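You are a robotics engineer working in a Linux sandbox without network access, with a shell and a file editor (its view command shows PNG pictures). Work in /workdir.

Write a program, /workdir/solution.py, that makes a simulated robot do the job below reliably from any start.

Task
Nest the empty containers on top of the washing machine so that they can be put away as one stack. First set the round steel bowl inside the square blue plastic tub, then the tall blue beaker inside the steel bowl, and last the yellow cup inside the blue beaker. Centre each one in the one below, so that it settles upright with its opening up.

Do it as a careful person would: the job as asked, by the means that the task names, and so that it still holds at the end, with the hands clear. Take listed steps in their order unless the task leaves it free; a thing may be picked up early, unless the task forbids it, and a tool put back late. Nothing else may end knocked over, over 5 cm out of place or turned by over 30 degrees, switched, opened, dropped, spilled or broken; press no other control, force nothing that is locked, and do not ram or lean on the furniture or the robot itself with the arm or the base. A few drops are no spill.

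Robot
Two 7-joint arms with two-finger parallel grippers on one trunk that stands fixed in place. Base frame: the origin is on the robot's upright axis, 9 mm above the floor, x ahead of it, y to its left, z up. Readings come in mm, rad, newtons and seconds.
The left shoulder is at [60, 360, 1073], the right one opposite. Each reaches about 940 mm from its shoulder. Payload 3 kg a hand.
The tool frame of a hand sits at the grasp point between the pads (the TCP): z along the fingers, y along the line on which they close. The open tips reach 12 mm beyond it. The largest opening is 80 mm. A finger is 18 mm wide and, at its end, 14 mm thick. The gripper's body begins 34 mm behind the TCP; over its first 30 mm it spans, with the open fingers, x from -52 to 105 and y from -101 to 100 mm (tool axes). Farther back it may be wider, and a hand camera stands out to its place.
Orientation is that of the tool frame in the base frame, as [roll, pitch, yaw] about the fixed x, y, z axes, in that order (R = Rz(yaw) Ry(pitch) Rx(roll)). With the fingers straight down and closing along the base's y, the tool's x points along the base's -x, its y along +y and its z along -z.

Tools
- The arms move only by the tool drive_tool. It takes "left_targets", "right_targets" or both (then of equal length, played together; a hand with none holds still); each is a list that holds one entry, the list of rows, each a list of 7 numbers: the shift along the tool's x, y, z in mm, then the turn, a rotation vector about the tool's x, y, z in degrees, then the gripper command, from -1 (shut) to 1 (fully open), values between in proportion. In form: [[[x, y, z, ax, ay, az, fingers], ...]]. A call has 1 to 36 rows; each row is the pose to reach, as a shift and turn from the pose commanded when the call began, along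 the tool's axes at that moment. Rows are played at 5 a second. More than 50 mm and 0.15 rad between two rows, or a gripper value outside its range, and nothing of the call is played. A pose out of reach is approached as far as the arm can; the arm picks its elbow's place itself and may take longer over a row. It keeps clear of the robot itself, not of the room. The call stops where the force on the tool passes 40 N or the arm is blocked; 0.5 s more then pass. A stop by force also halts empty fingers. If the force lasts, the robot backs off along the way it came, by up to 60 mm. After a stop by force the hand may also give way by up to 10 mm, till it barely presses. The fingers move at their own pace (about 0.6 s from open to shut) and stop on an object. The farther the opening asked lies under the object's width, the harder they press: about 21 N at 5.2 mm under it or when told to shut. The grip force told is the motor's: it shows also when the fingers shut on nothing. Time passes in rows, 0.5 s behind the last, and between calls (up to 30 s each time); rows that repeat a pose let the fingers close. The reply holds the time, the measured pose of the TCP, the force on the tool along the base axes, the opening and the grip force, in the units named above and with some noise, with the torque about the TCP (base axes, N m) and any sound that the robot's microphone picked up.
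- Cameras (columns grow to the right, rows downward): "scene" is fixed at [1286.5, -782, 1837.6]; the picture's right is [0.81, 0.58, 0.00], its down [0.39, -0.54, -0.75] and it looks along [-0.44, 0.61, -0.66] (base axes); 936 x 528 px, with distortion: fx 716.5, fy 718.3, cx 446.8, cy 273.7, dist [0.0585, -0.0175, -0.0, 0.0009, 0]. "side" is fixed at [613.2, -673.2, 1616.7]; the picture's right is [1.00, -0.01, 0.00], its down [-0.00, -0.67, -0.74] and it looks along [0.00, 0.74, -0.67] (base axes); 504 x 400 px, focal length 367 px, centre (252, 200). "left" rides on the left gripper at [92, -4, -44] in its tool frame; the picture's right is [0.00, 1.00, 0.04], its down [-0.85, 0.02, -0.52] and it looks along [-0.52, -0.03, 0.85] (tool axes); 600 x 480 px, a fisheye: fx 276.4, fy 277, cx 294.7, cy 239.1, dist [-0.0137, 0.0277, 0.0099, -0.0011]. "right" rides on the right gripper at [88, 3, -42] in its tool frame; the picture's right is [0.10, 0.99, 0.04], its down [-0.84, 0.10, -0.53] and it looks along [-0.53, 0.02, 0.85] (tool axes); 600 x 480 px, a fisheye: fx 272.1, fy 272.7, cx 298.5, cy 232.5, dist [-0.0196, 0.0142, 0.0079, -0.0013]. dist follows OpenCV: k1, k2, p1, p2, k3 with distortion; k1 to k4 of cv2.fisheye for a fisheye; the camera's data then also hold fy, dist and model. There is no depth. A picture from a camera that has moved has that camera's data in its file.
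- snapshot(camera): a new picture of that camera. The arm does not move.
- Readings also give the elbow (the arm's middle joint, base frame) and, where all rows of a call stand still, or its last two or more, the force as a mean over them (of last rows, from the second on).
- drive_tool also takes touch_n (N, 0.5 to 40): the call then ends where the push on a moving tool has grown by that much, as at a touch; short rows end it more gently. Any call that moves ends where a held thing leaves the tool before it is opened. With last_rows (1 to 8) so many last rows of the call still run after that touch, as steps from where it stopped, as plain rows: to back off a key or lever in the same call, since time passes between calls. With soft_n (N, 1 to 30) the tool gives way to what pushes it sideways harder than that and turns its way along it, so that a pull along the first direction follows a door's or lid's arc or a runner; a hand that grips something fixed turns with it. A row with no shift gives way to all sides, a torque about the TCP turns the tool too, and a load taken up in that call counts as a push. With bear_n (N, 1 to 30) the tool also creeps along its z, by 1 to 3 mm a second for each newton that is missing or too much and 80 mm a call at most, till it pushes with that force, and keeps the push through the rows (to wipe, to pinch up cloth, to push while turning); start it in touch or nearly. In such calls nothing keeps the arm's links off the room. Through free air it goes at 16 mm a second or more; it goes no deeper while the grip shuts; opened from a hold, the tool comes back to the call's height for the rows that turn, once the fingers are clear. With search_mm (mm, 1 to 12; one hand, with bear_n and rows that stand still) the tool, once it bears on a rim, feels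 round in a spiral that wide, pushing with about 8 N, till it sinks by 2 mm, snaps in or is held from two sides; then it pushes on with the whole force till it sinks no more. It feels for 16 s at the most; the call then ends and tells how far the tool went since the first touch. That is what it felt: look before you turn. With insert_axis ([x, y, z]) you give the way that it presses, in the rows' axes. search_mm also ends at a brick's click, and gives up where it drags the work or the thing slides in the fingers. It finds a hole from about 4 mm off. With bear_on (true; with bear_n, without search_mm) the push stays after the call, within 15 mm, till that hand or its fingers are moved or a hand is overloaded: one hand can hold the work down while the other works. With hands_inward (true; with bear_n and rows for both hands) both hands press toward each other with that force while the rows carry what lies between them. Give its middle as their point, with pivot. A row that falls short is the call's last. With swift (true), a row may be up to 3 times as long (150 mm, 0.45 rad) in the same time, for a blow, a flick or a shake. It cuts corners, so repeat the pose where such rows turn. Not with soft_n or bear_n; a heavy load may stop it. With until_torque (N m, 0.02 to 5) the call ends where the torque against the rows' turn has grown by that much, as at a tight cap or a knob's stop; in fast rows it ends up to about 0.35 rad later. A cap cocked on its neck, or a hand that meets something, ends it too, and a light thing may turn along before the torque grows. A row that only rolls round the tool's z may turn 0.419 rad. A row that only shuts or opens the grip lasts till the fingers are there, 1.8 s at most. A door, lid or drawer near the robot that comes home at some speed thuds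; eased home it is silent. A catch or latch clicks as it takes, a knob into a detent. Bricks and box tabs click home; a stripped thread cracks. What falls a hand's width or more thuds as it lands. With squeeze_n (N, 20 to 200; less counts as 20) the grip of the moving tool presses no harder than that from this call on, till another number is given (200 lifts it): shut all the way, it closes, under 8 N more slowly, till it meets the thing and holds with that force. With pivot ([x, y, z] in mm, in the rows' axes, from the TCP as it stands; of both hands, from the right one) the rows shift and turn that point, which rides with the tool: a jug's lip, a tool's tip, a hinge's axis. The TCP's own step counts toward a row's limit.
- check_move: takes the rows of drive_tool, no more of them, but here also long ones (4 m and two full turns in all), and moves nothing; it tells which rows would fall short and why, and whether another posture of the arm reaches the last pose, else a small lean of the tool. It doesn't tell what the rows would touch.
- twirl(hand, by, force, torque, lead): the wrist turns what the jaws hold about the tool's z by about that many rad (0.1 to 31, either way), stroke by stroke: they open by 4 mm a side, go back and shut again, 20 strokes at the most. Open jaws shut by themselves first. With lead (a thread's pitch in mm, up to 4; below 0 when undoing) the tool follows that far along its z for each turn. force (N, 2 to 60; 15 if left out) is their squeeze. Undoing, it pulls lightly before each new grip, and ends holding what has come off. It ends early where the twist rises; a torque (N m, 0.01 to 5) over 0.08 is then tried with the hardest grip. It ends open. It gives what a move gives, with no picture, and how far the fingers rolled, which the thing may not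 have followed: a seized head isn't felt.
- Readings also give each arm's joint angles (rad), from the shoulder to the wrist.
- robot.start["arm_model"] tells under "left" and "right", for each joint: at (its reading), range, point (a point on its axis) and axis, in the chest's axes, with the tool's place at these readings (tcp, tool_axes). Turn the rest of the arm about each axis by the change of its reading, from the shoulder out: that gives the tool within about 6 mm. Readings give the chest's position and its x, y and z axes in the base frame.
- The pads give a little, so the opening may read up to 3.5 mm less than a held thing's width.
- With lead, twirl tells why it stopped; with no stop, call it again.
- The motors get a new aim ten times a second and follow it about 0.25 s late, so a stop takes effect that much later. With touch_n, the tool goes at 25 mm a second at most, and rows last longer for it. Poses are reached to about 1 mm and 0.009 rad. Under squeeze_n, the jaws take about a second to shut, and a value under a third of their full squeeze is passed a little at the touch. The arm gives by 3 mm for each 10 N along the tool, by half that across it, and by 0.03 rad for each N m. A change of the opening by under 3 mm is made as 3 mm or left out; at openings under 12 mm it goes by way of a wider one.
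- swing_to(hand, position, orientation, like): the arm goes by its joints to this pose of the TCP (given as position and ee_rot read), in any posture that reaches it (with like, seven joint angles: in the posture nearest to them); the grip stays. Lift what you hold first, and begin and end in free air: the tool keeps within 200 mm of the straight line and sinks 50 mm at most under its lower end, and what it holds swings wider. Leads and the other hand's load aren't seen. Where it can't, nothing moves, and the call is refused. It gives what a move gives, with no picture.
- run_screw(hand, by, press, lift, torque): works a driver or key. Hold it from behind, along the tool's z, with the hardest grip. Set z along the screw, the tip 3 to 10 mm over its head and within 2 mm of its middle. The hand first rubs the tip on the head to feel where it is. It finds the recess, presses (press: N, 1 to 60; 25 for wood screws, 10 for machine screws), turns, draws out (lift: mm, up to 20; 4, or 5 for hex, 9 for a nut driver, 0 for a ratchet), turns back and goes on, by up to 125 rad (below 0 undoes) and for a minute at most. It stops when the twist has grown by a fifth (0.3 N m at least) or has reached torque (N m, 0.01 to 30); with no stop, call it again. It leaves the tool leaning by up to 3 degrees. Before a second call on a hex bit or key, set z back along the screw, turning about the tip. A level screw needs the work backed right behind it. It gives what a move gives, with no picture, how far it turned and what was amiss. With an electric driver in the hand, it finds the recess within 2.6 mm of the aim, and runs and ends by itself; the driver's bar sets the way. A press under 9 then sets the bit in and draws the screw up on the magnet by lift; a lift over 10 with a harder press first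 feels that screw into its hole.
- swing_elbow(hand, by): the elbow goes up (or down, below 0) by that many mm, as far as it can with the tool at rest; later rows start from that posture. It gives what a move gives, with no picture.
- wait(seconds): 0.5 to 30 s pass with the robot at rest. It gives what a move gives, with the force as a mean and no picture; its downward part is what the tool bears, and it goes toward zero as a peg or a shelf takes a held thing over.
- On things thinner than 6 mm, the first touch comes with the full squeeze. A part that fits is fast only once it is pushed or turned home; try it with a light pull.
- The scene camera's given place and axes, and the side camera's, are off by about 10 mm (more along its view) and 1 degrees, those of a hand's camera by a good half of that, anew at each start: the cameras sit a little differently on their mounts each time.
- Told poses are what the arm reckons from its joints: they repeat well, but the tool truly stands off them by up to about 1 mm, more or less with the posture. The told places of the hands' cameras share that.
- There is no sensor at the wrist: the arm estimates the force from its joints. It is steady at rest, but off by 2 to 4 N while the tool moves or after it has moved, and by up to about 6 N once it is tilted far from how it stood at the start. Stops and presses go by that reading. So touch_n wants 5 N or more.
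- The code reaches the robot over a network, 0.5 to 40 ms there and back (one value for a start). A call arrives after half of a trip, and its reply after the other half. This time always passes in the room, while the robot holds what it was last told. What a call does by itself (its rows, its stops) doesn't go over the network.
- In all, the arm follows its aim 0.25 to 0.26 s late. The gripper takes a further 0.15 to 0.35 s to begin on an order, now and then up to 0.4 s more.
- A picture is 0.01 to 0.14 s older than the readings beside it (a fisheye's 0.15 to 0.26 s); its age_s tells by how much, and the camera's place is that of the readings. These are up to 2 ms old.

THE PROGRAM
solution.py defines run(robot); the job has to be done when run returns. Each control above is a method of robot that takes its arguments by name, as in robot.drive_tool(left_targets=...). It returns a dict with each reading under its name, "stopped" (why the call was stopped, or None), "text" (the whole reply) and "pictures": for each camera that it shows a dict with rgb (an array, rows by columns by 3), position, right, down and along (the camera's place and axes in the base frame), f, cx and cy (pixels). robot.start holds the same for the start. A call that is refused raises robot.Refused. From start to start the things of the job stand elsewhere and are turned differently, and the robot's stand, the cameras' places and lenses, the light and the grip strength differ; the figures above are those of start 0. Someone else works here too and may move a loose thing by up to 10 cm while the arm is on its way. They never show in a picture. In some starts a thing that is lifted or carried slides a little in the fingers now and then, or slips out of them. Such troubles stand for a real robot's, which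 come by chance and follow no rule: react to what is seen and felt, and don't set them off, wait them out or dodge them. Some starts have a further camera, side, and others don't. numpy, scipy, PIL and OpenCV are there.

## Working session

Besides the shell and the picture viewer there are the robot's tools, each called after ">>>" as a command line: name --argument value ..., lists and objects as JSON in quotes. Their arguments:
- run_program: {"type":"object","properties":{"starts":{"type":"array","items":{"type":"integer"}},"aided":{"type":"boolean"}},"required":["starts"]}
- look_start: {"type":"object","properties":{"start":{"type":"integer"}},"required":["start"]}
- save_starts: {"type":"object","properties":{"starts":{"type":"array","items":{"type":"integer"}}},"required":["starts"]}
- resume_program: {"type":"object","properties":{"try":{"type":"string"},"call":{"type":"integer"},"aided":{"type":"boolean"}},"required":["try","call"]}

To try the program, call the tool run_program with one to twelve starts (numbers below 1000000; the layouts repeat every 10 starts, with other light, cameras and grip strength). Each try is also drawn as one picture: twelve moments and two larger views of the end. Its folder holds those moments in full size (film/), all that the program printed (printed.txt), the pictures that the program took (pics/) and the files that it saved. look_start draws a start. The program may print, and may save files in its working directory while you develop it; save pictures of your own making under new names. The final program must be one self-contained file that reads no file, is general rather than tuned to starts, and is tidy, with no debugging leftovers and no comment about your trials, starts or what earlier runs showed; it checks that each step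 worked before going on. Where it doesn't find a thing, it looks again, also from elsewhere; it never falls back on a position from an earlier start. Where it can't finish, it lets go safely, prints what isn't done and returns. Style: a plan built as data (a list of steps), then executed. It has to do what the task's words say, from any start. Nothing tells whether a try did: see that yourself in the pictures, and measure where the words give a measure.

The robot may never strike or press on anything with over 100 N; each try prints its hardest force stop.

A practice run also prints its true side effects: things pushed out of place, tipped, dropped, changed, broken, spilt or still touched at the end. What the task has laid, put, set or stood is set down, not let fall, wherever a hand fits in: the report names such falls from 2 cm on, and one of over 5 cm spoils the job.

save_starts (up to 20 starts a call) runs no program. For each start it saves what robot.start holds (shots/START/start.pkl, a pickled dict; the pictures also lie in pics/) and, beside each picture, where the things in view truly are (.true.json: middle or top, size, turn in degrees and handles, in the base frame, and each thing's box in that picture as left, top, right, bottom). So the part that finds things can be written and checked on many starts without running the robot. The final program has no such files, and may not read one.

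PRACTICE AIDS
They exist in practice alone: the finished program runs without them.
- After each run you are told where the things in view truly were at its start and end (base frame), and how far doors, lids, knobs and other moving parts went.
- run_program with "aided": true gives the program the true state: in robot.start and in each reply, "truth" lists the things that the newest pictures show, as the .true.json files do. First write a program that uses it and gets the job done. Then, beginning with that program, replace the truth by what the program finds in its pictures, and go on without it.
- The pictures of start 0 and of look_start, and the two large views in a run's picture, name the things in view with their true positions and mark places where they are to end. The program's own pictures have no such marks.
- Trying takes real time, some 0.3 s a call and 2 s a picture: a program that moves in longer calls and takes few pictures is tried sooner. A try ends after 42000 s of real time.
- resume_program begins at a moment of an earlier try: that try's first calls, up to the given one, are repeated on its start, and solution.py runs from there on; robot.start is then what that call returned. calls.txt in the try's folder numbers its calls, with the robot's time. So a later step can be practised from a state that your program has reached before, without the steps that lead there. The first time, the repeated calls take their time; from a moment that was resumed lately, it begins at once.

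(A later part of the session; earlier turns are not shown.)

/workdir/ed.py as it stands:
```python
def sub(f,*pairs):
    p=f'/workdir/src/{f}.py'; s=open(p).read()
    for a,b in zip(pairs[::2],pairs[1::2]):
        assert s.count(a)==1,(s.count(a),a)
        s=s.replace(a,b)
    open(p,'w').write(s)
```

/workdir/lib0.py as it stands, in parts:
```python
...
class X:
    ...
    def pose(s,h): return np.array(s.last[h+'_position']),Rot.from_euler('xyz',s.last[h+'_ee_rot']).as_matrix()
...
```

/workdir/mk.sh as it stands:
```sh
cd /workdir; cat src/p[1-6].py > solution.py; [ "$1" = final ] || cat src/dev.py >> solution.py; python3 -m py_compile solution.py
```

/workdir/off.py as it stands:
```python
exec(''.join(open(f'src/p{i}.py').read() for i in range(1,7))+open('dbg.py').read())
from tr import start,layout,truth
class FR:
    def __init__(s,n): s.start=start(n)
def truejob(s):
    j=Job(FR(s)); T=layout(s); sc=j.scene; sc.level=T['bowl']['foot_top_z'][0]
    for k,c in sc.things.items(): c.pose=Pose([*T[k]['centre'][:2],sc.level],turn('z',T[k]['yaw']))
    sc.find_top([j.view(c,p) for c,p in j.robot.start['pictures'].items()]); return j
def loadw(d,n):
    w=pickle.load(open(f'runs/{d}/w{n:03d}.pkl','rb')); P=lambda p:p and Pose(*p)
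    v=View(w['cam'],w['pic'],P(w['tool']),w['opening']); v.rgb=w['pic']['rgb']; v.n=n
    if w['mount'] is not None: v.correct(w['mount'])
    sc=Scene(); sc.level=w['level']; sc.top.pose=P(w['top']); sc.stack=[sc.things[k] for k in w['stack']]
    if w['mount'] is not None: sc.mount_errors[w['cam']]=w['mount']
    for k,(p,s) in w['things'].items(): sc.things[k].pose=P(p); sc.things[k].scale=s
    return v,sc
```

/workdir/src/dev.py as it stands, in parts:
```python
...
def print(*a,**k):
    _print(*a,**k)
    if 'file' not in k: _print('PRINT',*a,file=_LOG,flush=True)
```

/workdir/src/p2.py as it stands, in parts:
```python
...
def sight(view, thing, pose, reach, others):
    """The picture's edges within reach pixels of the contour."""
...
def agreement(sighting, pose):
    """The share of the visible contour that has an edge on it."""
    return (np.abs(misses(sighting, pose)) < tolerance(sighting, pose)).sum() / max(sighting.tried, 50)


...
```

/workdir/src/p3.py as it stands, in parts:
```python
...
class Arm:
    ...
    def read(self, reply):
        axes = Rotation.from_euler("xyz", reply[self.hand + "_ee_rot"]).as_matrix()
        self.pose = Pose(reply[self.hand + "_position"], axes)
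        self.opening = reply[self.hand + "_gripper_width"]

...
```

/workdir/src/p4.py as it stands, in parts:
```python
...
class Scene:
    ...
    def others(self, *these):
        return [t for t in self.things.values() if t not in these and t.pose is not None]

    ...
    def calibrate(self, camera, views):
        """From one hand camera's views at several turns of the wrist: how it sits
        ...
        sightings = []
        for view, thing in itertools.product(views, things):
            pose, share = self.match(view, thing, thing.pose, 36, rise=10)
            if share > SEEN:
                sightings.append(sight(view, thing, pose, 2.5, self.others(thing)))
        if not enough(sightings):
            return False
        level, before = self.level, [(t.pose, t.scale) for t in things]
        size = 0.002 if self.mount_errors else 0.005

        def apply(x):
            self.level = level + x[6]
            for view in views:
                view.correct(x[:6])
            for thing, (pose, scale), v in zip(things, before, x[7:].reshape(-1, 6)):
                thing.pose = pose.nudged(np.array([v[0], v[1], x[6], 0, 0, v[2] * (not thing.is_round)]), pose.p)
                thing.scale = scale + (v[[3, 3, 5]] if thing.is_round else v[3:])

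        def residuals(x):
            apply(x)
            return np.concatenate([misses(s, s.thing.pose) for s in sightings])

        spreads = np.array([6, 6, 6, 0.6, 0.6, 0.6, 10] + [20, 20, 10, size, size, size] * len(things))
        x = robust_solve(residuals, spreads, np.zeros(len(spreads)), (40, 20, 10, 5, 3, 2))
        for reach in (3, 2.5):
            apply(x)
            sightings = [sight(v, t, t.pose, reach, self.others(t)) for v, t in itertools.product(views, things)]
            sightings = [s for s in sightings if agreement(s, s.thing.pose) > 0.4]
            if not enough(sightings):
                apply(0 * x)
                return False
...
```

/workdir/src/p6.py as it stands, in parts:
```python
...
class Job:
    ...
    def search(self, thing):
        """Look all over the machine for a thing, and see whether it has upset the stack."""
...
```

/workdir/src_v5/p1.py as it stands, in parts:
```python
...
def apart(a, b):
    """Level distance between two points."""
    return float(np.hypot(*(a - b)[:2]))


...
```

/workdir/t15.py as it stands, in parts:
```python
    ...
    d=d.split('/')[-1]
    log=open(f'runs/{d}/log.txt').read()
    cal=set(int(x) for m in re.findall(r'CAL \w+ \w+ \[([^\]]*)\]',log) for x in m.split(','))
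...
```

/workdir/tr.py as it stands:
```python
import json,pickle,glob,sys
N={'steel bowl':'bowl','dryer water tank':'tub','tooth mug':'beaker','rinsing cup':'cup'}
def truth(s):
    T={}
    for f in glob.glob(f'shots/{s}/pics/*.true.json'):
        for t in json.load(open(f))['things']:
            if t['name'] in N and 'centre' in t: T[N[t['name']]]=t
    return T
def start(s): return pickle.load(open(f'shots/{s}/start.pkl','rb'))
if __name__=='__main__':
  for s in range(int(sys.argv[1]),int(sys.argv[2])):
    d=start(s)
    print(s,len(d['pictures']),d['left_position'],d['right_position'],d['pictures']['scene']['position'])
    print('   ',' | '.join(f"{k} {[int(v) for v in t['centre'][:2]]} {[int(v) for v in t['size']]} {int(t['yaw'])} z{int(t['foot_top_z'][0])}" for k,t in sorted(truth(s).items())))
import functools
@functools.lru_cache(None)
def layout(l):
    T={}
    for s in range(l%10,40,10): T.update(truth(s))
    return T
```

```bash
cd /workdir && export OMP_NUM_THREADS=1 OPENBLAS_NUM_THREADS=1 && cat > t17.py <<'EOF'
import sys
src=open('off.py').read()
variant=sys.argv[1]
def patch(s):
    if variant=='iso':
        s=s.replace("size = 0.002 if self.mount_errors else 0.005","size, shape = (0.002, 0.002) if self.mount_errors else (0.03, 0.005)")
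        s=s.replace("x[7:].reshape(-1, 6)","x[7:].reshape(-1, 7)").replace("thing.scale = scale + (v[[3, 3, 5]] if thing.is_round else v[3:])","thing.scale = scale + v[3] + (v[[4, 4, 6]] if thing.is_round else v[4:])")
        s=s.replace("[20, 20, 10, size, size, size]","[20, 20, 10, size, shape, shape, shape]")
    else: s=s.replace("else 0.005","else "+variant)
    return s
exec(src.replace("exec(''.join(","exec(patch(''.join(").replace("range(1,7))+","range(1,7)))+"))
import re
for amp in (0,0.04):
    rng=np.random.default_rng(1); E=[]
    for s in range(26,36):
        d=f'019_start{s}'; T=layout(s); lv=T['bowl']['foot_top_z'][0]
        m=re.search(r'CAL (\w+) \w+ \[([^\]]*)\]',open(f'runs/{d}/log.txt').read()); ns=[int(x) for x in m.group(2).split(',')]
        vs=[loadw(d,n)[0] for n in ns]; sc=loadw(d,ns[-1])[1]; f={}
        for k,t in sc.things.items():
            f[k]=1+amp*rng.choice([-1,1]); t.levels=t.levels*f[k]; t.radii=t.radii*f[k]; t.core=t.core*f[k]
        r=sc.calibrate(m.group(1),vs)
        E.append([r,sc.level-lv]+[apart(t.pose.p,np.array(T[k]['centre'])) for k,t in sc.things.items()]+[100*(t.scale[i]*f[k]-1) for k,t in sc.things.items() for i in (0,2)])
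    E=np.array(E); np.set_printoptions(precision=1,suppress=True,linewidth=200)
    print(variant,amp,'mean',E.mean(0),'\n      max ',np.abs(E).max(0))
EOF
(python3 t17.py 0.005 > o1.txt 2>&1 & python3 t17.py 0.03 > o2.txt 2>&1; wait; python3 t17.py iso > o3.txt 2>&1); cat o1.txt o2.txt o3.txt
```

```text
0.005 0 mean [ 1.  -0.1  0.7  0.8  1.   0.8  0.1 -0.2 -0.2  0.3 -0.5  0.1 -0.4 -0.1] 
      max  [1.  0.6 1.4 1.3 2.8 1.5 0.4 0.5 0.7 0.5 0.8 0.5 1.  0.6]
0.005 0.04 mean [ 1.   0.3  0.9  2.3  3.   2.9 -0.2 -0.6 -0.7 -0.  -1.1 -0.4 -0.5 -0.6] 
      max  [ 1.   2.8  1.5  5.3  7.9 10.2  2.7  3.3  4.   3.2  3.6  3.7  4.3  4. ]
0.03 0 mean [ 1.  -0.   0.8  0.8  1.   0.8  0.1 -0.5 -0.5  0.3 -1.1  0.2 -0.6 -0.2] 
      max  [1.  0.6 1.5 1.2 2.2 1.4 0.6 1.3 2.2 1.1 2.  0.8 1.3 2.1]
0.03 0.04 mean [ 1.  -0.   0.8  0.8  1.   1.7  0.1 -0.5 -0.5  0.3 -1.2  0.1  0.2  0.1] 
      max  [1.  0.7 1.5 1.4 2.3 9.3 0.6 1.5 2.4 1.  2.1 0.9 8.3 5.4]
iso 0 mean [ 1.   0.   0.7  0.8  0.9  0.8  0.1 -0.3 -0.3  0.1 -0.7 -0.  -0.6 -0.4] 
      max  [1.  0.6 1.4 1.2 2.4 1.3 0.4 0.9 0.8 0.5 1.3 0.7 1.1 1.2]
iso 0.04 mean [ 1.   0.   0.7  0.8  0.9  1.8  0.1 -0.3 -0.2  0.1 -0.7 -0.   0.2  0.3] 
      max  [1.  0.7 1.5 1.3 2.5 9.9 0.4 0.9 0.9 0.7 1.2 0.8 7.8 7.5]
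```

```bash
cd /workdir && export OMP_NUM_THREADS=1 OPENBLAS_NUM_THREADS=1 && python3 - <<'EOF'
from ed import sub
sub('p4',"size = 0.002 if self.mount_errors else 0.005","size, shape = (0.002, 0.002) if self.mount_errors else (0.03, 0.005)",
"x[7:].reshape(-1, 6)","x[7:].reshape(-1, 7)","thing.scale = scale + (v[[3, 3, 5]] if thing.is_round else v[3:])","thing.scale = scale + v[3] + (v[[4, 4, 6]] if thing.is_round else v[4:])",
"[20, 20, 10, size, size, size]","[20, 20, 10, size, shape, shape, shape]")
EOF
cat > t18.py <<'EOF'
import sys,re
exec(open('off.py').read())
np.set_printoptions(precision=1,suppress=True,linewidth=200)
_ag=agreement
for d in sys.argv[1:]:
    d=d.split('/')[-1]; s=int(d[9:]); T=layout(s); lv=T['bowl']['foot_top_z'][0]; out=[]
    m=re.search(r'CAL (\w+) True \[([^\]]*)\]',open(f'runs/{d}/log.txt').read()); ns=[int(x) for x in m.group(2).split(',')]
    for f in (0.96,1,1.04):
        vs=[loadw(d,n)[0] for n in ns]; sc=loadw(d,ns[-1])[1]
        for k,t in sc.things.items(): t.levels=t.levels*f; t.radii=t.radii*f; t.core=t.core*f
        r=sc.calibrate(m.group(1),vs); b=sc.things['bowl']
        out.append(f"{sc.level-lv:4.1f} "+' '.join(f'{100*(t.scale[0]*f-1):4.1f}' for t in sc.things.values())+f" e{apart(b.pose.p,np.array(T['bowl']['centre'])):.1f} "+''.join(str(min(9,int(10*agreement(sight(v,b,b.pose,2.5,sc.others(b)),b.pose)))) for v in vs))
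    print(d[9:].rjust(2),' | '.join(out),flush=True)
EOF
(python3 t18.py runs/019_start2* runs/015_* > o1.txt 2>&1 &  python3 t18.py runs/019_start3* runs/018_* runs/017_start[19] > o2.txt 2>&1; wait); cat o1.txt o2.txt
```

```text
26 -0.3 -0.1  0.4 -0.5 -1.2 e0.5 88878 | -0.5  0.2  0.2 -0.5 -0.4 e0.7 88976 | -0.6  0.3  0.0 -0.5  7.8 e9.9 52524
27  0.7  0.1 -0.3 -0.6 -1.1 e0.6 88867 |  0.6  0.2 -0.5 -0.8 -1.1 e0.6 88867 |  0.5  0.2 -0.8 -0.9 -1.1 e0.6 88877
28  0.7 -0.1 -0.7 -0.5 -0.5 e1.1 88877 |  0.5 -0.0 -0.8 -0.6 -0.2 e1.3 88876 |  0.4  0.0 -1.0 -0.7  0.0 e1.3 88876
29  0.2 -0.4 -0.0 -1.2 -0.7 e1.4 77826 |  0.1 -0.3 -0.2 -1.3 -0.6 e1.2 77826 | -0.0 -0.2 -0.5 -1.3 -0.5 e1.1 77826
16 -0.2 -0.4 -0.0 -1.3 -1.5 e0.9 77868 | -0.4 -0.3 -0.2 -1.3 -0.5 e2.0 87836 | -0.5 -0.2 -0.5 -1.4 -0.4 e1.9 87846
22  0.0  0.1  0.5 -1.0 -0.1 e1.0 87888 | -0.1  0.2  0.3 -0.9 -0.1 e0.9 87888 | -0.2  0.2  0.1 -0.9  0.0 e1.0 87888
23  0.9 -3.8 -1.0 -1.4 -1.2 e1.7 88775 |  0.4 -0.0 -0.6 -1.1 -0.7 e1.6 88775 |  0.2  0.0 -0.6 -1.0 -0.6 e1.6 88875
24  0.4  0.1  0.7 -1.1 -0.6 e0.8 88688 |  0.3  0.1  0.6 -1.1 -0.6 e0.8 88688 |  0.3  0.2  0.4 -1.1 -0.5 e0.7 88689
25  0.3 -0.2 -0.7 -0.1 -1.2 e0.7 78977 |  0.2 -0.1 -0.9 -0.3 -1.1 e0.7 78977 |  0.0 -0.1 -1.1 -0.5 -1.1 e0.8 78977
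 8 -0.1 -0.4 -0.7 -0.9 -0.5 e1.3 87647 | -0.1 -0.3 -0.9 -0.9 -0.4 e1.3 87757 |  0.2 -0.7 -1.5 -1.6 -1.2 e3.2 56475
30  0.7 -0.0 -0.5 -0.7 -0.6 e0.9 88877 |  0.6  0.0 -0.7 -0.6 -0.5 e0.9 88877 |  0.5  0.0 -0.8 -0.5 -0.5 e0.8 88878
31 -0.4 -0.0  0.3 -0.0 -0.4 e1.0 78879 | -0.5  0.2  0.0 -0.2 -0.5 e0.8 78879 | -0.5  0.3 -0.2 -0.4 -0.4 e0.8 78879
32 -0.3  0.1  0.5 -1.1 -0.5 e0.2 87886 | -0.3  0.1  0.2 -1.0 -0.5 e0.6 87876 | -0.5  0.2  0.0 -1.0 -0.4 e0.5 87885
33 -0.1  0.0 -0.9 -1.0 -1.0 e1.1 88639 |  0.1  0.1 -0.8 -1.1 -0.8 e0.5 78667 |  0.2  0.1 -0.7 -1.1 -0.6 e0.4 78676
34 -0.1  0.4  0.8 -0.6 -0.4 e0.7 88889 | -0.1  0.4  0.6 -0.6 -0.3 e0.7 88889 | -0.0  0.4  0.4 -0.7  4.4 e9.7 24333
35 -0.1 -0.2 -0.3  0.1 -0.8 e0.7 78988 | -0.2 -0.2 -0.5 -0.1 -0.7 e0.7 78988 | -0.3 -0.1 -0.8 -0.3 -0.7 e0.7 78988
 2  0.8  0.3  0.8 -0.4 -0.4 e1.1 89885 |  0.5  0.4  0.5 -0.4 -0.2 e1.3 89886 |  0.3  0.5  0.3 -0.3  0.0 e1.3 89886
 3  0.4  0.0 -0.0 -0.8 -0.8 e1.4 88978 |  0.4  0.1  0.1 -0.8 -0.6 e1.1 88887 |  0.3  0.2  0.1 -0.7 -0.6 e1.1 88977
 5 -0.4 -0.2 -0.7 -0.1 -1.1 e1.4 78877 | -0.4 -0.1 -1.0 -0.4 -1.1 e1.4 78977 | -0.5 -0.1 -1.2 -0.6 -1.0 e1.4 78977
 1 -0.9 -0.7 -0.5 -1.3 -2.1 e2.0 87649 | -0.7 -0.7 -0.8 -1.4 -2.1 e1.5 87768 | -0.8 -0.7 -1.0 -1.5 -2.1 e1.5 87768
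 9 -0.1 -0.2  0.2 -1.0 -0.2 e2.7 76836 | -0.3 -0.2 -0.1 -1.0 -0.1 e2.9 76836 | -0.3 -0.0 -0.1 -1.0  0.3 e3.2 77877
```

```bash
cd /workdir && python3 -c "
from ed import sub
sub('p4','else (0.03, 0.005)','else (0.025, 0.005)')" && sh mk.sh final && cp -r src src_v6 && wc -l solution.py && grep -n "open(\|pickle\|_log\|print(" solution.py; awk 'length>120' solution.py; md5sum solution.py
```

```text
1389 solution.py
1130:                print(f"{inner}: {setback}")
1386:            print(f"Giving up: {setback}. Not done: {', '.join(s.purpose for s in PLAN[index:])}.")
49f220703757a7f0fd0e4db5af04809b  solution.py
```

>>> run_program --starts '[100,101,102,103,104,105,106,107,108,109]'

```text
start 100: the program ran to its end; ended at 294 s after 128 calls; force stops 0; side effects: none; picture: runs/021_start100/film.png
truly, at the start (base frame, mm): steel bowl middle [857.0, -237.0, 869.0], turned -107.0 degrees; dryer cup top [749.0, -41.0, 845.0], turned 99.0 degrees; tooth mug middle [831.0, 354.0, 889.0], turned 77.0 degrees; soda bowl top [857.0, -237.0, 845.0], turned -107.0 degrees; rinsing cup middle [532.0, 26.0, 879.0], turned -62.0 degrees; tooth mug top [831.0, 354.0, 846.0], turned 77.0 degrees; toothpaste tube middle [689.0, 565.0, 1352.0], turned -48.0 degrees; serum pump bottle middle [644.0, 610.0, 1315.0], turned -51.0 degrees; serum pump bottle pump middle [642.0, 608.0, 1381.0], slid to -0.0 (shut 0.0, open 12.0)
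truly, at the end (base frame, mm): steel bowl middle [751.0, -40.0, 873.0], turned -122.0 degrees; dryer cup top [749.0, -41.0, 845.0], turned 99.0 degrees; tooth mug middle [753.0, -40.0, 897.0], turned 55.0 degrees; soda bowl top [751.0, -40.0, 849.0], turned -122.0 degrees; rinsing cup middle [753.0, -40.0, 921.0], turned -59.0 degrees; tooth mug top [753.0, -40.0, 854.0], turned 55.0 degrees; serum pump bottle middle [644.0, 610.0, 1315.0], turned -51.0 degrees; toothpaste tube middle [689.0, 565.0, 1352.0], turned -48.0 degrees; serum pump bottle pump middle [642.0, 608.0, 1381.0], slid to -0.0 (shut 0.0, open 12.0); basin tap lever middle [632.0, 676.0, 984.0], turned to -0.0 degrees (shut 0.0, open 22.0); cough syrup bottle cap middle [490.0, 789.0, 1366.0], turned -29.0 degrees; baby oil bottle cap middle [458.0, 819.0, 1344.0], turned -34.0 degrees; right shower door middle [245.0, 864.0, 1168.0], turned to 26.6 degrees (shut 0.0, open 36.0)
truly, parts that move: serum pump bottle pump slides from 0 (shut) to 12 (open) mm: -0 at the start, -0 to -0 on the way, -0 at the end; basin tap lever turns from 0 (shut) to 22 (open) degrees: -0 at the start, -0 to -0 on the way, -0 at the end; right shower door turns from 0 (shut) to 36 (open) degrees: 26.6 at the start, 26.6 to 26.6 on the way, 26.6 at the end; sensor soap dispenser power button slides from 0 (shut) to 3 (open) mm: -0 at the start, -0 to -0 on the way, -0 at the end; washing machine programme dial turns from 0 (shut) to 240 (open) degrees: -0 at the start, -0 to -0 on the way, -0 at the end; washing machine detergent drawer slides from 0 (shut) to 240 (open) mm: 0 at the start, 0 to 0 on the way, 0 at the end; washing machine start button slides from 0 (shut) to 3 (open) mm: -0 at the start, -0 to -0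 on the way, -0 at the end; washer water valve turns from -90 (shut) to 0 (open) degrees: 0 at the start, 0 to 0 on the way, 0 at the end
cup: it is not where it was let go

start 101: the program ran to its end; ended at 241 s after 113 calls; force stops 0; side effects: none; picture: runs/021_start101/film.png
truly, at the start (base frame, mm): steel bowl middle [845.0, -31.0, 883.0], turned 71.0 degrees; dryer cup top [744.0, 154.0, 859.0], turned 50.0 degrees; tooth mug middle [771.0, 326.0, 902.0], turned 66.0 degrees; soda bowl top [845.0, -31.0, 859.0], turned 71.0 degrees; rinsing cup middle [552.0, 157.0, 892.0], turned -1.0 degrees; tooth mug top [771.0, 326.0, 860.0], turned 66.0 degrees; washing machine programme dial middle [637.0, -26.0, 767.0], turned to -0.0 degrees (shut 0.0, open 240.0); dryer water tank middle [744.0, 154.0, 890.0], turned 50.0 degrees
truly, at the end (base frame, mm): steel bowl middle [745.0, 151.0, 887.0], turned 11.0 degrees; dryer cup top [744.0, 154.0, 859.0], turned 50.0 degrees; tooth mug middle [744.0, 150.0, 910.0], turned 52.0 degrees; soda bowl top [745.0, 151.0, 863.0], turned 11.0 degrees; rinsing cup middle [744.0, 150.0, 934.0], turned 14.0 degrees; tooth mug top [744.0, 150.0, 868.0], turned 52.0 degrees; basin tap lever middle [500.0, 804.0, 998.0], turned to -0.0 degrees (shut 0.0, open 22.0)
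truly, parts that move: washing machine programme dial turns from 0 (shut) to 240 (open) degrees: -0 at the start, -0 to -0 on the way, -0 at the end; basin tap lever turns from 0 (shut) to 22 (open) degrees: -0 at the start, -0 to -0 on the way, -0 at the end; washing machine detergent drawer slides from 0 (shut) to 240 (open) mm: 0 at the start, 0 to 0 on the way, 0 at the end

start 102: the program ran to its end; ended at 327 s after 155 calls; force stops 0; side effects: none; picture: runs/021_start102/film.png
truly, at the start (base frame, mm): steel bowl middle [905.0, -259.0, 873.0], turned 41.0 degrees; dryer cup top [760.0, 9.0, 849.0], turned -141.0 degrees; tooth mug middle [809.0, 260.0, 893.0], turned 37.0 degrees; soda bowl top [905.0, -259.0, 849.0], turned 41.0 degrees; rinsing cup middle [655.0, -72.0, 883.0], turned -130.0 degrees; tooth mug top [809.0, 260.0, 850.0], turned 37.0 degrees; toothpaste tube middle [700.0, 567.0, 1356.0], turned -48.0 degrees; serum pump bottle middle [655.0, 612.0, 1319.0], turned -51.0 degrees; lip balm jar middle [608.0, 665.0, 1293.0], turned -52.0 degrees; lip balm jar lid middle [608.0, 665.0, 1303.0], turned -52.0 degrees; washing machine programme dial middle [627.0, -163.0, 757.0], turned to -0.0 degrees (shut 0.0, open 240.0)
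truly, at the end (base frame, mm): steel bowl middle [765.0, 10.0, 877.0], turned 42.0 degrees; dryer cup top [766.0, 9.0, 849.0], turned -142.0 degrees; tooth mug middle [766.0, 8.0, 901.0], turned 10.0 degrees; soda bowl top [765.0, 10.0, 853.0], turned 42.0 degrees; rinsing cup middle [766.0, 8.0, 925.0], turned 48.0 degrees; tooth mug top [766.0, 8.0, 858.0], turned 10.0 degrees; lip balm jar middle [608.0, 665.0, 1293.0], turned -52.0 degrees; lip balm jar lid middle [608.0, 665.0, 1303.0], turned -52.0 degrees; serum pump bottle middle [655.0, 612.0, 1319.0], turned -51.0 degrees; toothpaste tube middle [700.0, 567.0, 1356.0], turned -48.0 degrees; basin tap lever middle [642.0, 678.0, 988.0], turned to -0.0 degrees (shut 0.0, open 22.0); cough syrup bottle middle [499.0, 789.0, 1327.0], turned -29.0 degrees; baby oil bottle middle [466.0, 819.0, 1316.0], turned -34.0 degrees; right shower door middle [253.0, 862.0, 1172.0], turned to 26.6 degrees (shut 0.0, open 36.0); cleaning cloth middle [554.0, 773.0, 858.0], its own corners [[455.0, 727.0, 818.0], [490.0, 800.0, 845.0], [673.0, 786.0, 857.0], [546.0, 730.0, 870.0]], 23% lying open
truly, parts that move: washing machine programme dial turns from 0 (shut) to 240 (open) degrees: -0 at the start, -0 to -0 on the way, -0 at the end; basin tap lever turns from 0 (shut) to 22 (open) degrees: -0 at the start, -0 to -0 on the way, -0 at the end; right shower door turns from 0 (shut) to 36 (open) degrees: 26.6 at the start, 26.6 to 26.6 on the way, 26.6 at the end; washing machine detergent drawer slides from 0 (shut) to 240 (open) mm: 0 at the start, 0 to 0 on the way, 0 at the end; washing machine start button slides from 0 (shut) to 3 (open) mm: -0 at the start, -0 to -0 on the way, -0 at the end; sensor soap dispenser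 power button slides from 0 (shut) to 3 (open) mm: -0 at the start, -0 to -0 on the way, -0 at the end; washer water valve turns from -90 (shut) to 0 (open) degrees: 0 at the start, 0 to 0 on the way, 0 at the end
beaker: it has slid in the fingers
cup: stopped in row 6 (left hand): the held thing left the tool; the commanded pose is now the measured one

start 103: the program ran to its end; ended at 229 s after 105 calls; force stops 0; side effects: none; picture: runs/021_start103/film.png
truly, at the start (base frame, mm): steel bowl middle [869.0, -105.0, 884.0], turned 2.0 degrees; dryer cup top [717.0, 89.0, 860.0], turned 156.0 degrees; tooth mug middle [832.0, 328.0, 904.0], turned -124.0 degrees; soda bowl top [869.0, -105.0, 860.0], turned 2.0 degrees; rinsing cup middle [548.0, 274.0, 894.0], turned -145.0 degrees; tooth mug top [832.0, 328.0, 861.0], turned -124.0 degrees; toothpaste tube middle [590.0, 647.0, 1367.0], turned -43.0 degrees; serum pump bottle pump middle [539.0, 685.0, 1396.0], slid to -0.0 (shut 0.0, open 12.0); dryer water tank middle [717.0, 89.0, 891.0], turned 156.0 degrees; basin tap lever middle [523.0, 752.0, 1000.0], turned to -0.0 degrees (shut 0.0, open 22.0); washing machine plug middle [958.0, 449.0, 1066.0], turned -44.0 degrees
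truly, at the end (base frame, mm): steel bowl middle [720.0, 88.0, 888.0], turned 44.0 degrees; tooth mug middle [719.0, 90.0, 912.0], turned -145.0 degrees; rinsing cup middle [720.0, 90.0, 937.0], turned -150.0 degrees; toothpaste tube middle [590.0, 647.0, 1367.0], turned -43.0 degrees; basin tap lever middle [523.0, 752.0, 1000.0], turned to -0.0 degrees (shut 0.0, open 22.0); serum pump bottle pump middle [539.0, 685.0, 1396.0], slid to -0.0 (shut 0.0, open 12.0); basin plug middle [607.0, 676.0, 867.0], turned -9.0 degrees; cleaning cloth middle [428.0, 840.0, 869.0], its own corners [[332.0, 785.0, 830.0], [361.0, 861.0, 857.0], [545.0, 862.0, 869.0], [423.0, 796.0, 882.0]], 23% lying open
truly, parts that move: serum pump bottle pump slides from 0 (shut) to 12 (open) mm: -0 at the start, -0 to -0 on the way, -0 at the end; basin tap lever turns from 0 (shut) to 22 (open) degrees: -0 at the start, -0 to -0 on the way, -0 at the end; washing machine programme dial turns from 0 (shut) to 240 (open) degrees: -0 at the start, -0 to -0 on the way, -0 at the end; sensor soap dispenser power button slides from 0 (shut) to 3 (open) mm: -0 at the start, -0 to -0 on the way, -0 at the end; washing machine detergent drawer slides from 0 (shut) to 240 (open) mm: 0 at the start, 0 to 0 on the way, 0 at the end; washing machine start button slides from 0 (shut) to 3 (open) mm: -0 at the start, -0 to -0 on the way, -0 at the end; washer water valve turns from -90 (shut) to 0 (open) degrees: 0 at the start, 0 to 0 on the way, 0 at the end

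start 104: the program ran to its end; ended at 195 s after 92 calls; force stops 0; side effects: none; picture: runs/021_start104/film.png
truly, at the start (base frame, mm): steel bowl middle [578.0, 415.0, 874.0], turned 102.0 degrees; dryer cup top [557.0, 638.0, 850.0], turned -16.0 degrees; tooth mug middle [472.0, 846.0, 893.0], turned 173.0 degrees; soda bowl top [578.0, 415.0, 850.0], turned 102.0 degrees; rinsing cup middle [373.0, 487.0, 883.0], turned 20.0 degrees; tooth mug top [472.0, 846.0, 851.0], turned 173.0 degrees; washing machine detergent drawer middle [325.0, 421.0, 735.0], slid to 0.0 (shut 0.0, open 240.0)
truly, at the end (base frame, mm): steel bowl middle [557.0, 644.0, 878.0], turned 131.0 degrees; dryer cup top [557.0, 638.0, 850.0], turned -16.0 degrees; tooth mug middle [557.0, 643.0, 901.0], turned 144.0 degrees; soda bowl top [557.0, 644.0, 854.0], turned 131.0 degrees; rinsing cup middle [557.0, 643.0, 926.0], turned 30.0 degrees; tooth mug top [557.0, 643.0, 859.0], turned 144.0 degrees; dryer water tank middle [557.0, 638.0, 881.0], turned -16.0 degrees; washing machine plug middle [479.0, 984.0, 1056.0], turned -7.0 degrees
truly, parts that move: washing machine detergent drawer slides from 0 (shut) to 240 (open) mm: 0 at the start, 0 to 0 on the way, 0 at the end; washer water valve turns from -90 (shut) to 0 (open) degrees: 0 at the start, 0 to 0 on the way, 0 at the end; sensor soap dispenser power button slides from 0 (shut) to 3 (open) mm: -0 at the start, -0 to -0 on the way, -0 at the end; washing machine programme dial turns from 0 (shut) to 240 (open) degrees: -0 at the start, -0 to -0 on the way, -0 at the end; washing machine start button slides from 0 (shut) to 3 (open) mm: -0 at the start, -0 to -0 on the way, -0 at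 the end

start 105: the program ran to its end; ended at 210 s after 99 calls; force stops 0; side effects: none; picture: runs/021_start105/film.png
truly, at the start (base frame, mm): steel bowl middle [765.0, -159.0, 871.0], turned 30.0 degrees; dryer cup top [856.0, 134.0, 847.0], turned 12.0 degrees; tooth mug middle [686.0, 82.0, 890.0], turned -112.0 degrees; soda bowl top [765.0, -159.0, 847.0], turned 30.0 degrees; rinsing cup middle [568.0, 4.0, 880.0], turned 24.0 degrees; tooth mug top [686.0, 82.0, 848.0], turned -112.0 degrees
truly, at the end (base frame, mm): steel bowl middle [859.0, 134.0, 875.0], turned 42.0 degrees; dryer cup top [856.0, 134.0, 847.0], turned 12.0 degrees; tooth mug middle [860.0, 135.0, 898.0], turned -104.0 degrees; soda bowl top [859.0, 134.0, 851.0], turned 42.0 degrees; rinsing cup middle [860.0, 135.0, 922.0], turned 43.0 degrees; tooth mug top [860.0, 135.0, 856.0], turned -104.0 degrees; basin tap lever middle [635.0, 708.0, 986.0], turned to -0.0 degrees (shut 0.0, open 22.0)
truly, parts that move: washing machine detergent drawer slides from 0 (shut) to 240 (open) mm: 0 at the start, 0 to 0 on the way, 0 at the end; washing machine programme dial turns from 0 (shut) to 240 (open) degrees: -0 at the start, -0 to -0 on the way, -0 at the end; washer water valve turns from -90 (shut) to 0 (open) degrees: 0 at the start, 0 to 0 on the way, 0 at the end; washing machine start button slides from 0 (shut) to 3 (open) mm: -0 at the start, -0 to -0 on the way, -0 at the end; sensor soap dispenser power button slides from 0 (shut) to 3 (open) mm: -0 at the start, -0 to -0 on the way, -0 at the end; basin tap lever turns from 0 (shut) to 22 (open) degrees: -0 at the start, -0 to -0 on the way, -0 at the end

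start 106: the program ran to its end; ended at 238 s after 111 calls; force stops 0; side effects: none; picture: runs/021_start106/film.png
truly, at the start (base frame, mm): steel bowl middle [836.0, -156.0, 878.0], turned -165.0 degrees; dryer cup top [747.0, 110.0, 854.0], turned -121.0 degrees; tooth mug middle [717.0, 295.0, 897.0], turned -148.0 degrees; soda bowl top [836.0, -156.0, 854.0], turned -165.0 degrees; rinsing cup middle [591.0, 22.0, 887.0], turned -132.0 degrees; tooth mug top [717.0, 295.0, 855.0], turned -148.0 degrees; dryer water tank middle [747.0, 110.0, 885.0], turned -121.0 degrees; washing machine programme dial middle [564.0, -85.0, 762.0], turned to -0.0 degrees (shut 0.0, open 240.0)
truly, at the end (base frame, mm): steel bowl middle [747.0, 110.0, 882.0], turned -116.0 degrees; dryer cup top [747.0, 110.0, 854.0], turned -121.0 degrees; tooth mug middle [747.0, 109.0, 905.0], turned -161.0 degrees; soda bowl top [747.0, 110.0, 858.0], turned -116.0 degrees; rinsing cup middle [747.0, 109.0, 930.0], turned -130.0 degrees; tooth mug top [747.0, 109.0, 863.0], turned -161.0 degrees; basin tap lever middle [555.0, 756.0, 993.0], turned to -0.0 degrees (shut 0.0, open 22.0)
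truly, parts that move: washing machine programme dial turns from 0 (shut) to 240 (open) degrees: -0 at the start, -0 to -0 on the way, -0 at the end; basin tap lever turns from 0 (shut) to 22 (open) degrees: -0 at the start, -0 to -0 on the way, -0 at the end

start 107: the program ran to its end; ended at 197 s after 94 calls; force stops 0; side effects: none; picture: runs/021_start107/film.png
truly, at the start (base frame, mm): steel bowl middle [793.0, -59.0, 879.0], turned -92.0 degrees; dryer cup top [716.0, 142.0, 855.0], turned 135.0 degrees; tooth mug middle [679.0, 296.0, 899.0], turned -84.0 degrees; soda bowl top [793.0, -59.0, 855.0], turned -92.0 degrees; rinsing cup middle [533.0, 154.0, 889.0], turned -24.0 degrees; tooth mug top [679.0, 296.0, 856.0], turned -84.0 degrees; toothpaste tube middle [636.0, 630.0, 1362.0], turned -47.0 degrees; serum pump bottle middle [591.0, 675.0, 1325.0], turned -51.0 degrees; dryer water tank middle [716.0, 142.0, 886.0], turned 135.0 degrees; serum pump bottle pump middle [588.0, 673.0, 1391.0], slid to -0.0 (shut 0.0, open 12.0); lip balm jar middle [544.0, 728.0, 1299.0], turned -52.0 degrees; lip balm jar lid middle [544.0, 728.0, 1309.0], turned -52.0 degrees
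truly, at the end (base frame, mm): steel bowl middle [718.0, 143.0, 883.0], turned -15.0 degrees; dryer cup top [716.0, 140.0, 855.0], turned 135.0 degrees; tooth mug middle [719.0, 142.0, 907.0], turned -92.0 degrees; soda bowl top [718.0, 143.0, 859.0], turned -15.0 degrees; rinsing cup middle [719.0, 142.0, 931.0], turned -18.0 degrees; tooth mug top [719.0, 142.0, 864.0], turned -92.0 degrees; serum pump bottle middle [591.0, 675.0, 1325.0], turned -51.0 degrees; lip balm jar middle [544.0, 728.0, 1299.0], turned -52.0 degrees; lip balm jar lid middle [544.0, 728.0, 1309.0], turned -52.0 degrees; toothpaste tube middle [636.0, 630.0, 1362.0], turned -47.0 degrees; serum pump bottle pump middle [588.0, 673.0, 1391.0], slid to -0.0 (shut 0.0, open 12.0); basin tap lever middle [578.0, 741.0, 994.0], turned to -0.0 degrees (shut 0.0, open 22.0); cough syrup bottle middle [435.0, 852.0, 1333.0], turned -29.0 degrees; baby oil bottle middle [402.0, 881.0, 1322.0], turned -34.0 degrees; cough syrup bottle cap middle [435.0, 852.0, 1376.0], turned -29.0 degrees; baby oil bottle cap middle [402.0, 881.0, 1354.0], turned -34.0 degrees
truly, parts that move: serum pump bottle pump slides from 0 (shut) to 12 (open) mm: -0 at the start, -0 to -0 on the way, -0 at the end; washing machine programme dial turns from 0 (shut) to 240 (open) degrees: -0 at the start, -0 to -0 on the way, -0 at the end; washer water valve turns from -90 (shut) to 0 (open) degrees: 0 at the start, 0 to 0 on the way, 0 at the end; sensor soap dispenser power button slides from 0 (shut) to 3 (open) mm: -0 at the start, -0 to -0 on the way, -0 at the end; washing machine detergent drawer slides from 0 (shut) to 240 (open) mm: 0 at the start, 0 to 0 on the way, 0 at the end; washing machine start button slides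 from 0 (shut) to 3 (open) mm: -0 at the start, -0 to -0 on the way, -0 at the end; basin tap lever turns from 0 (shut) to 22 (open) degrees: -0 at the start, -0 to -0 on the way, -0 at the end

start 108: the program ran to its end; ended at 255 s after 123 calls; force stops 0; side effects: none; picture: runs/021_start108/film.png
truly, at the start (base frame, mm): steel bowl middle [852.0, -101.0, 875.0], turned -118.0 degrees; dryer cup top [663.0, 111.0, 851.0], turned -42.0 degrees; tooth mug middle [599.0, 267.0, 895.0], turned 100.0 degrees; soda bowl top [852.0, -101.0, 851.0], turned -118.0 degrees; rinsing cup middle [485.0, 180.0, 885.0], turned -153.0 degrees; tooth mug top [599.0, 267.0, 852.0], turned 100.0 degrees; dryer water tank middle [663.0, 111.0, 882.0], turned -42.0 degrees; toothpaste tube middle [609.0, 662.0, 1358.0], turned -43.0 degrees; serum pump bottle middle [561.0, 703.0, 1321.0], turned -46.0 degrees
truly, at the end (base frame, mm): steel bowl middle [665.0, 110.0, 879.0], turned -83.0 degrees; tooth mug middle [667.0, 110.0, 903.0], turned 87.0 degrees; rinsing cup middle [667.0, 110.0, 927.0], turned -131.0 degrees; tooth mug top [667.0, 110.0, 860.0], turned 87.0 degrees; serum pump bottle middle [561.0, 703.0, 1321.0], turned -46.0 degrees; toothpaste tube middle [609.0, 662.0, 1358.0], turned -43.0 degrees; basin tap lever middle [543.0, 767.0, 990.0], turned to -0.0 degrees (shut 0.0, open 22.0); basin plug middle [593.0, 709.0, 858.0], turned -6.0 degrees
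truly, parts that move: basin tap lever turns from 0 (shut) to 22 (open) degrees: -0 at the start, -0 to -0 on the way, -0 at the end; washing machine programme dial turns from 0 (shut) to 240 (open) degrees: -0 at the start, -0 to -0 on the way, -0 at the end; washing machine detergent drawer slides from 0 (shut) to 240 (open) mm: 0 at the start, 0 to 0 on the way, 0 at the end; washing machine start button slides from 0 (shut) to 3 (open) mm: -0 at the start, -0 to -0 on the way, -0 at the end; sensor soap dispenser power button slides from 0 (shut) to 3 (open) mm: -0 at the start, -0 to -0 on the way, -0 at the end; washer water valve turns from -90 (shut) to 0 (open) degrees: 0 at the start, 0 to 0 on the way, 0 at the end

start 109: the program ran to its end; ended at 248 s after 118 calls; force stops 0; side effects: none; picture: runs/021_start109/film.png
truly, at the start (base frame, mm): steel bowl middle [757.0, -124.0, 888.0], turned -88.0 degrees; dryer cup top [650.0, 192.0, 864.0], turned -123.0 degrees; tooth mug middle [762.0, 378.0, 907.0], turned -34.0 degrees; soda bowl top [757.0, -124.0, 864.0], turned -88.0 degrees; rinsing cup middle [608.0, -5.0, 897.0], turned 7.0 degrees; tooth mug top [762.0, 378.0, 865.0], turned -34.0 degrees; toothpaste tube middle [589.0, 650.0, 1371.0], turned -43.0 degrees; serum pump bottle middle [540.0, 691.0, 1334.0], turned -46.0 degrees; sensor soap dispenser power button middle [1055.0, -127.0, 1064.0], slid to -0.0 (shut 0.0, open 3.0); serum pump bottle pump middle [538.0, 688.0, 1399.0], slid to -0.0 (shut 0.0, open 12.0); dryer water tank middle [650.0, 192.0, 895.0], turned -123.0 degrees; washing machine programme dial middle [577.0, -84.0, 772.0], turned to -0.0 degrees (shut 0.0, open 240.0); lip balm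 jar middle [489.0, 740.0, 1308.0], turned -47.0 degrees; lip balm jar lid middle [489.0, 740.0, 1318.0], turned -47.0 degrees; washing machine start button middle [764.0, -258.0, 758.0], slid to -0.0 (shut 0.0, open 3.0)
truly, at the end (base frame, mm): steel bowl middle [652.0, 194.0, 892.0], turned -13.0 degrees; dryer cup top [650.0, 192.0, 864.0], turned -123.0 degrees; tooth mug middle [653.0, 195.0, 915.0], turned -69.0 degrees; soda bowl top [652.0, 194.0, 868.0], turned -13.0 degrees; rinsing cup middle [653.0, 195.0, 940.0], turned 35.0 degrees; tooth mug top [653.0, 195.0, 873.0], turned -69.0 degrees; serum pump bottle middle [540.0, 691.0, 1334.0], turned -46.0 degrees; lip balm jar middle [489.0, 740.0, 1308.0], turned -47.0 degrees; toothpaste tube middle [589.0, 650.0, 1371.0], turned -43.0 degrees; lip balm jar lid middle [489.0, 740.0, 1318.0], turned -47.0 degrees; basin tap lever middle [522.0, 755.0, 1003.0], turned to -0.0 degrees (shut 0.0, open 22.0); serum pump bottle pump middle [538.0, 688.0, 1399.0], slid to -0.0 (shut 0.0, open 12.0); cough syrup bottle middle [370.0, 854.0, 1342.0], turned -24.0 degrees; cough syrup bottle cap middle [370.0, 854.0, 1385.0], turned -24.0 degrees; baby oil bottle middle [335.0, 881.0, 1331.0], turned -29.0 degrees; basin plug middle [608.0, 745.0, 870.0], turned -6.0 degrees
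truly, parts that move: sensor soap dispenser power button slides from 0 (shut) to 3 (open) mm: -0 at the start, -0 to -0 on the way, -0 at the end; serum pump bottle pump slides from 0 (shut) to 12 (open) mm: -0 at the start, -0 to -0 on the way, -0 at the end; washing machine programme dial turns from 0 (shut) to 240 (open) degrees: -0 at the start, -0 to -0 on the way, -0 at the end; washing machine start button slides from 0 (shut) to 3 (open) mm: -0 at the start, -0 to -0 on the way, -0 at the end; basin tap lever turns from 0 (shut) to 22 (open) degrees: -0 at the start, -0 to -0 on the way, -0 at the end; washing machine detergent drawer slides from 0 (shut) to 240 (open) mm: 0 at the start, 0 to 0 on the way, 0 at the end; washer water valve turns from -90 (shut) to 0 (open) degrees: 0 at the start, 0 to 0 on the way, 0 at the end
```

```bash
cd /workdir && tail -32 runs/021_start100/calls.txt | cut -c1-150; ls runs/021_start100/pics | grep png | tail -12; python3 - <<'EOF'
import glob
from PIL import Image, ImageDraw
fs=sorted(glob.glob('/workdir/runs/021_start100/pics/*.png'))[-9:]
W=Image.new('RGB',(1350,1080))
for i,f in enumerate(fs):
    im=Image.open(f).convert('RGB').resize((450,360)); ImageDraw.Draw(im).text((4,4),f.split('/')[-1],fill='yellow'); W.paste(im,(450*(i%3),360*(i//3)))
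W.save('/workdir/pics/s100_end.png')
EOF
```

```text
97 212.8 s drive_tool
98 214.7 s drive_tool
99 216.0 s drive_tool
100 217.3 s drive_tool
101 217.3 s snapshot
102 219.2 s drive_tool
103 220.3 s drive_tool
104 221.8 s drive_tool
105 223.2 s drive_tool
106 224.7 s drive_tool
107 224.7 s snapshot
108 226.6 s drive_tool
109 227.7 s drive_tool
110 229.2 s drive_tool
111 230.5 s drive_tool
112 232.0 s drive_tool
113 232.0 s snapshot
114 233.9 s drive_tool
115 235.4 s drive_tool
116 235.4 s snapshot
117 239.4 s drive_tool
118 239.4 s snapshot
119 241.2 s drive_tool
120 244.7 s drive_tool
121 248.0 s drive_tool
122 248.0 s snapshot
123 252.1 s drive_tool
124 252.1 s snapshot
125 257.1 s drive_tool
126 257.1 s snapshot
127 290.4 s drive_tool
128 293.5 s drive_tool
109_right.png
111_right.png
113_right.png
116_right.png
122_right.png
129_right.png
136_right.png
139_right.png
141_right.png
146_right.png
148_right.png
150_right.png
```

View /workdir/pics/s100_end.png

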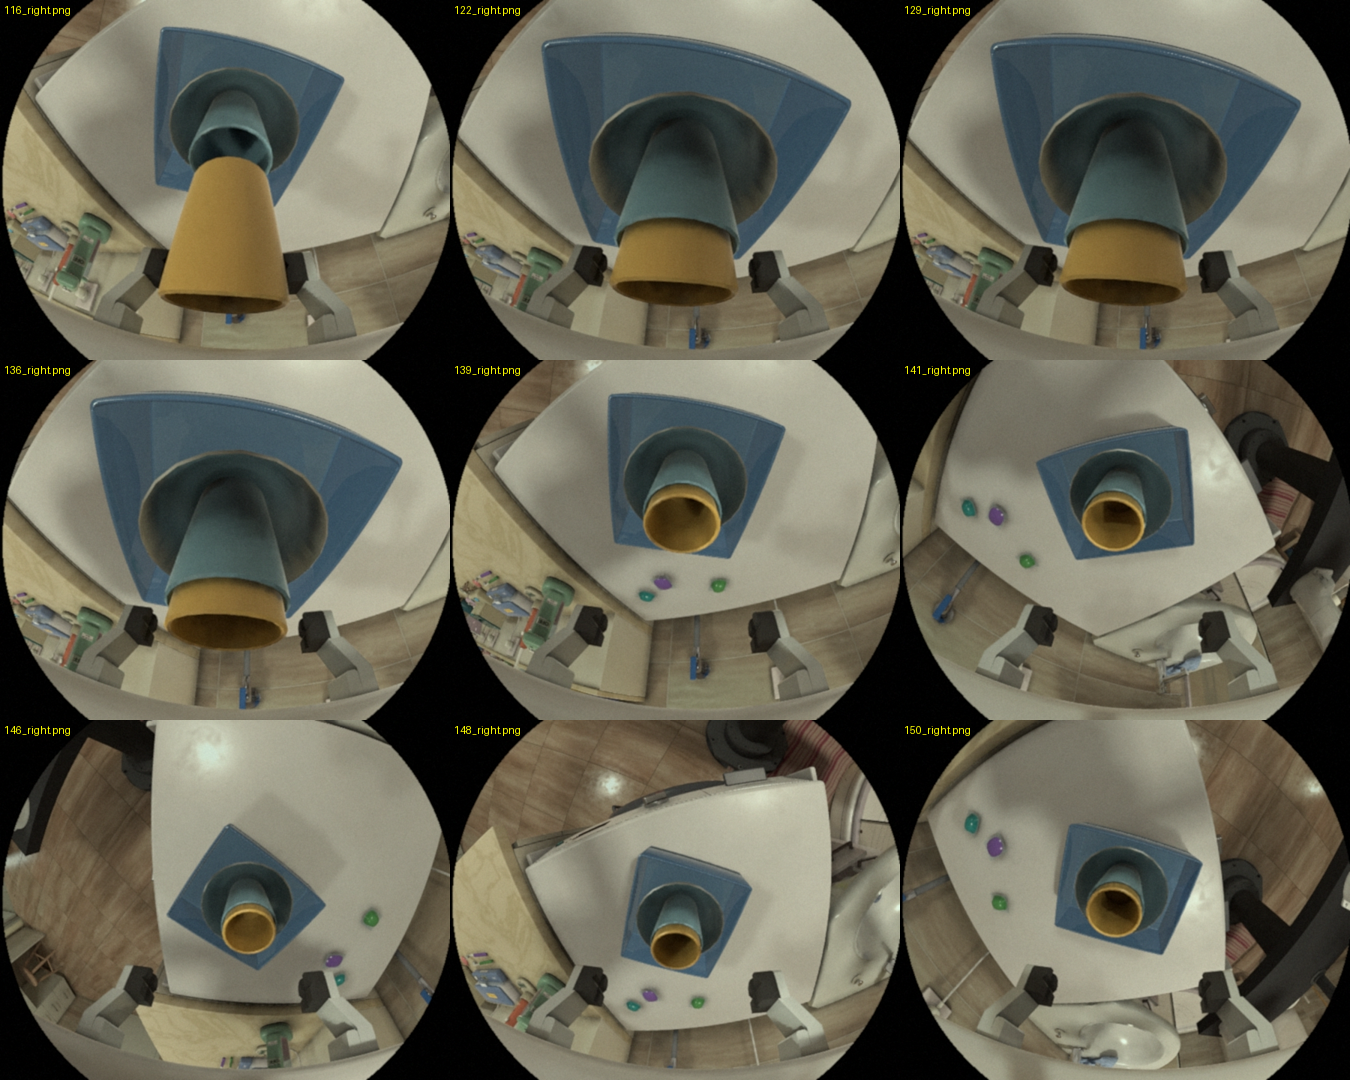

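View /workdir/runs/021_start102/film.png

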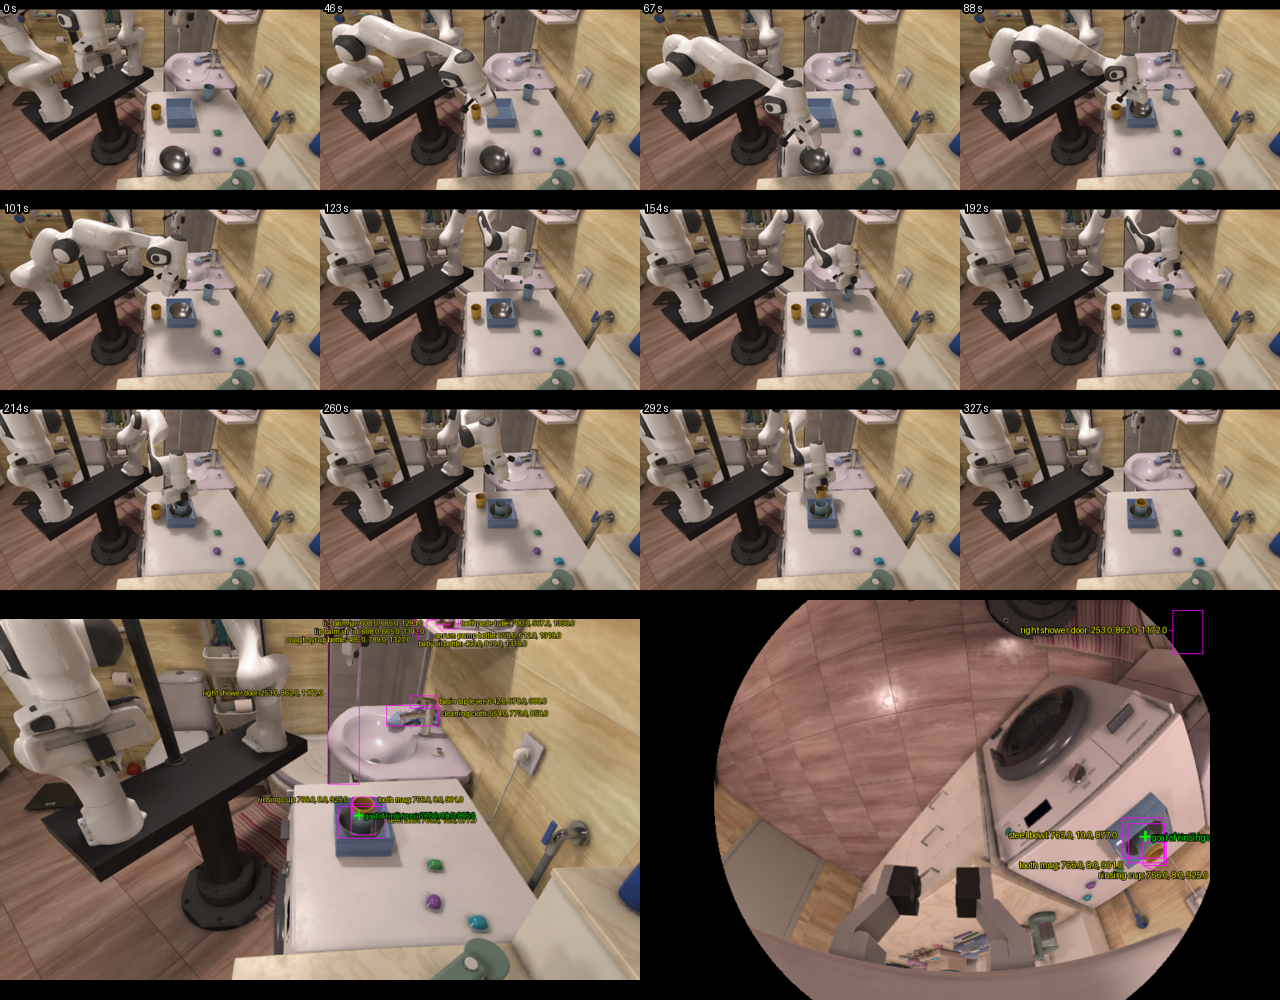

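```bash
cd /workdir && cp solution.py final_v6.py && sh mk.sh
```

```text
(no output)
```

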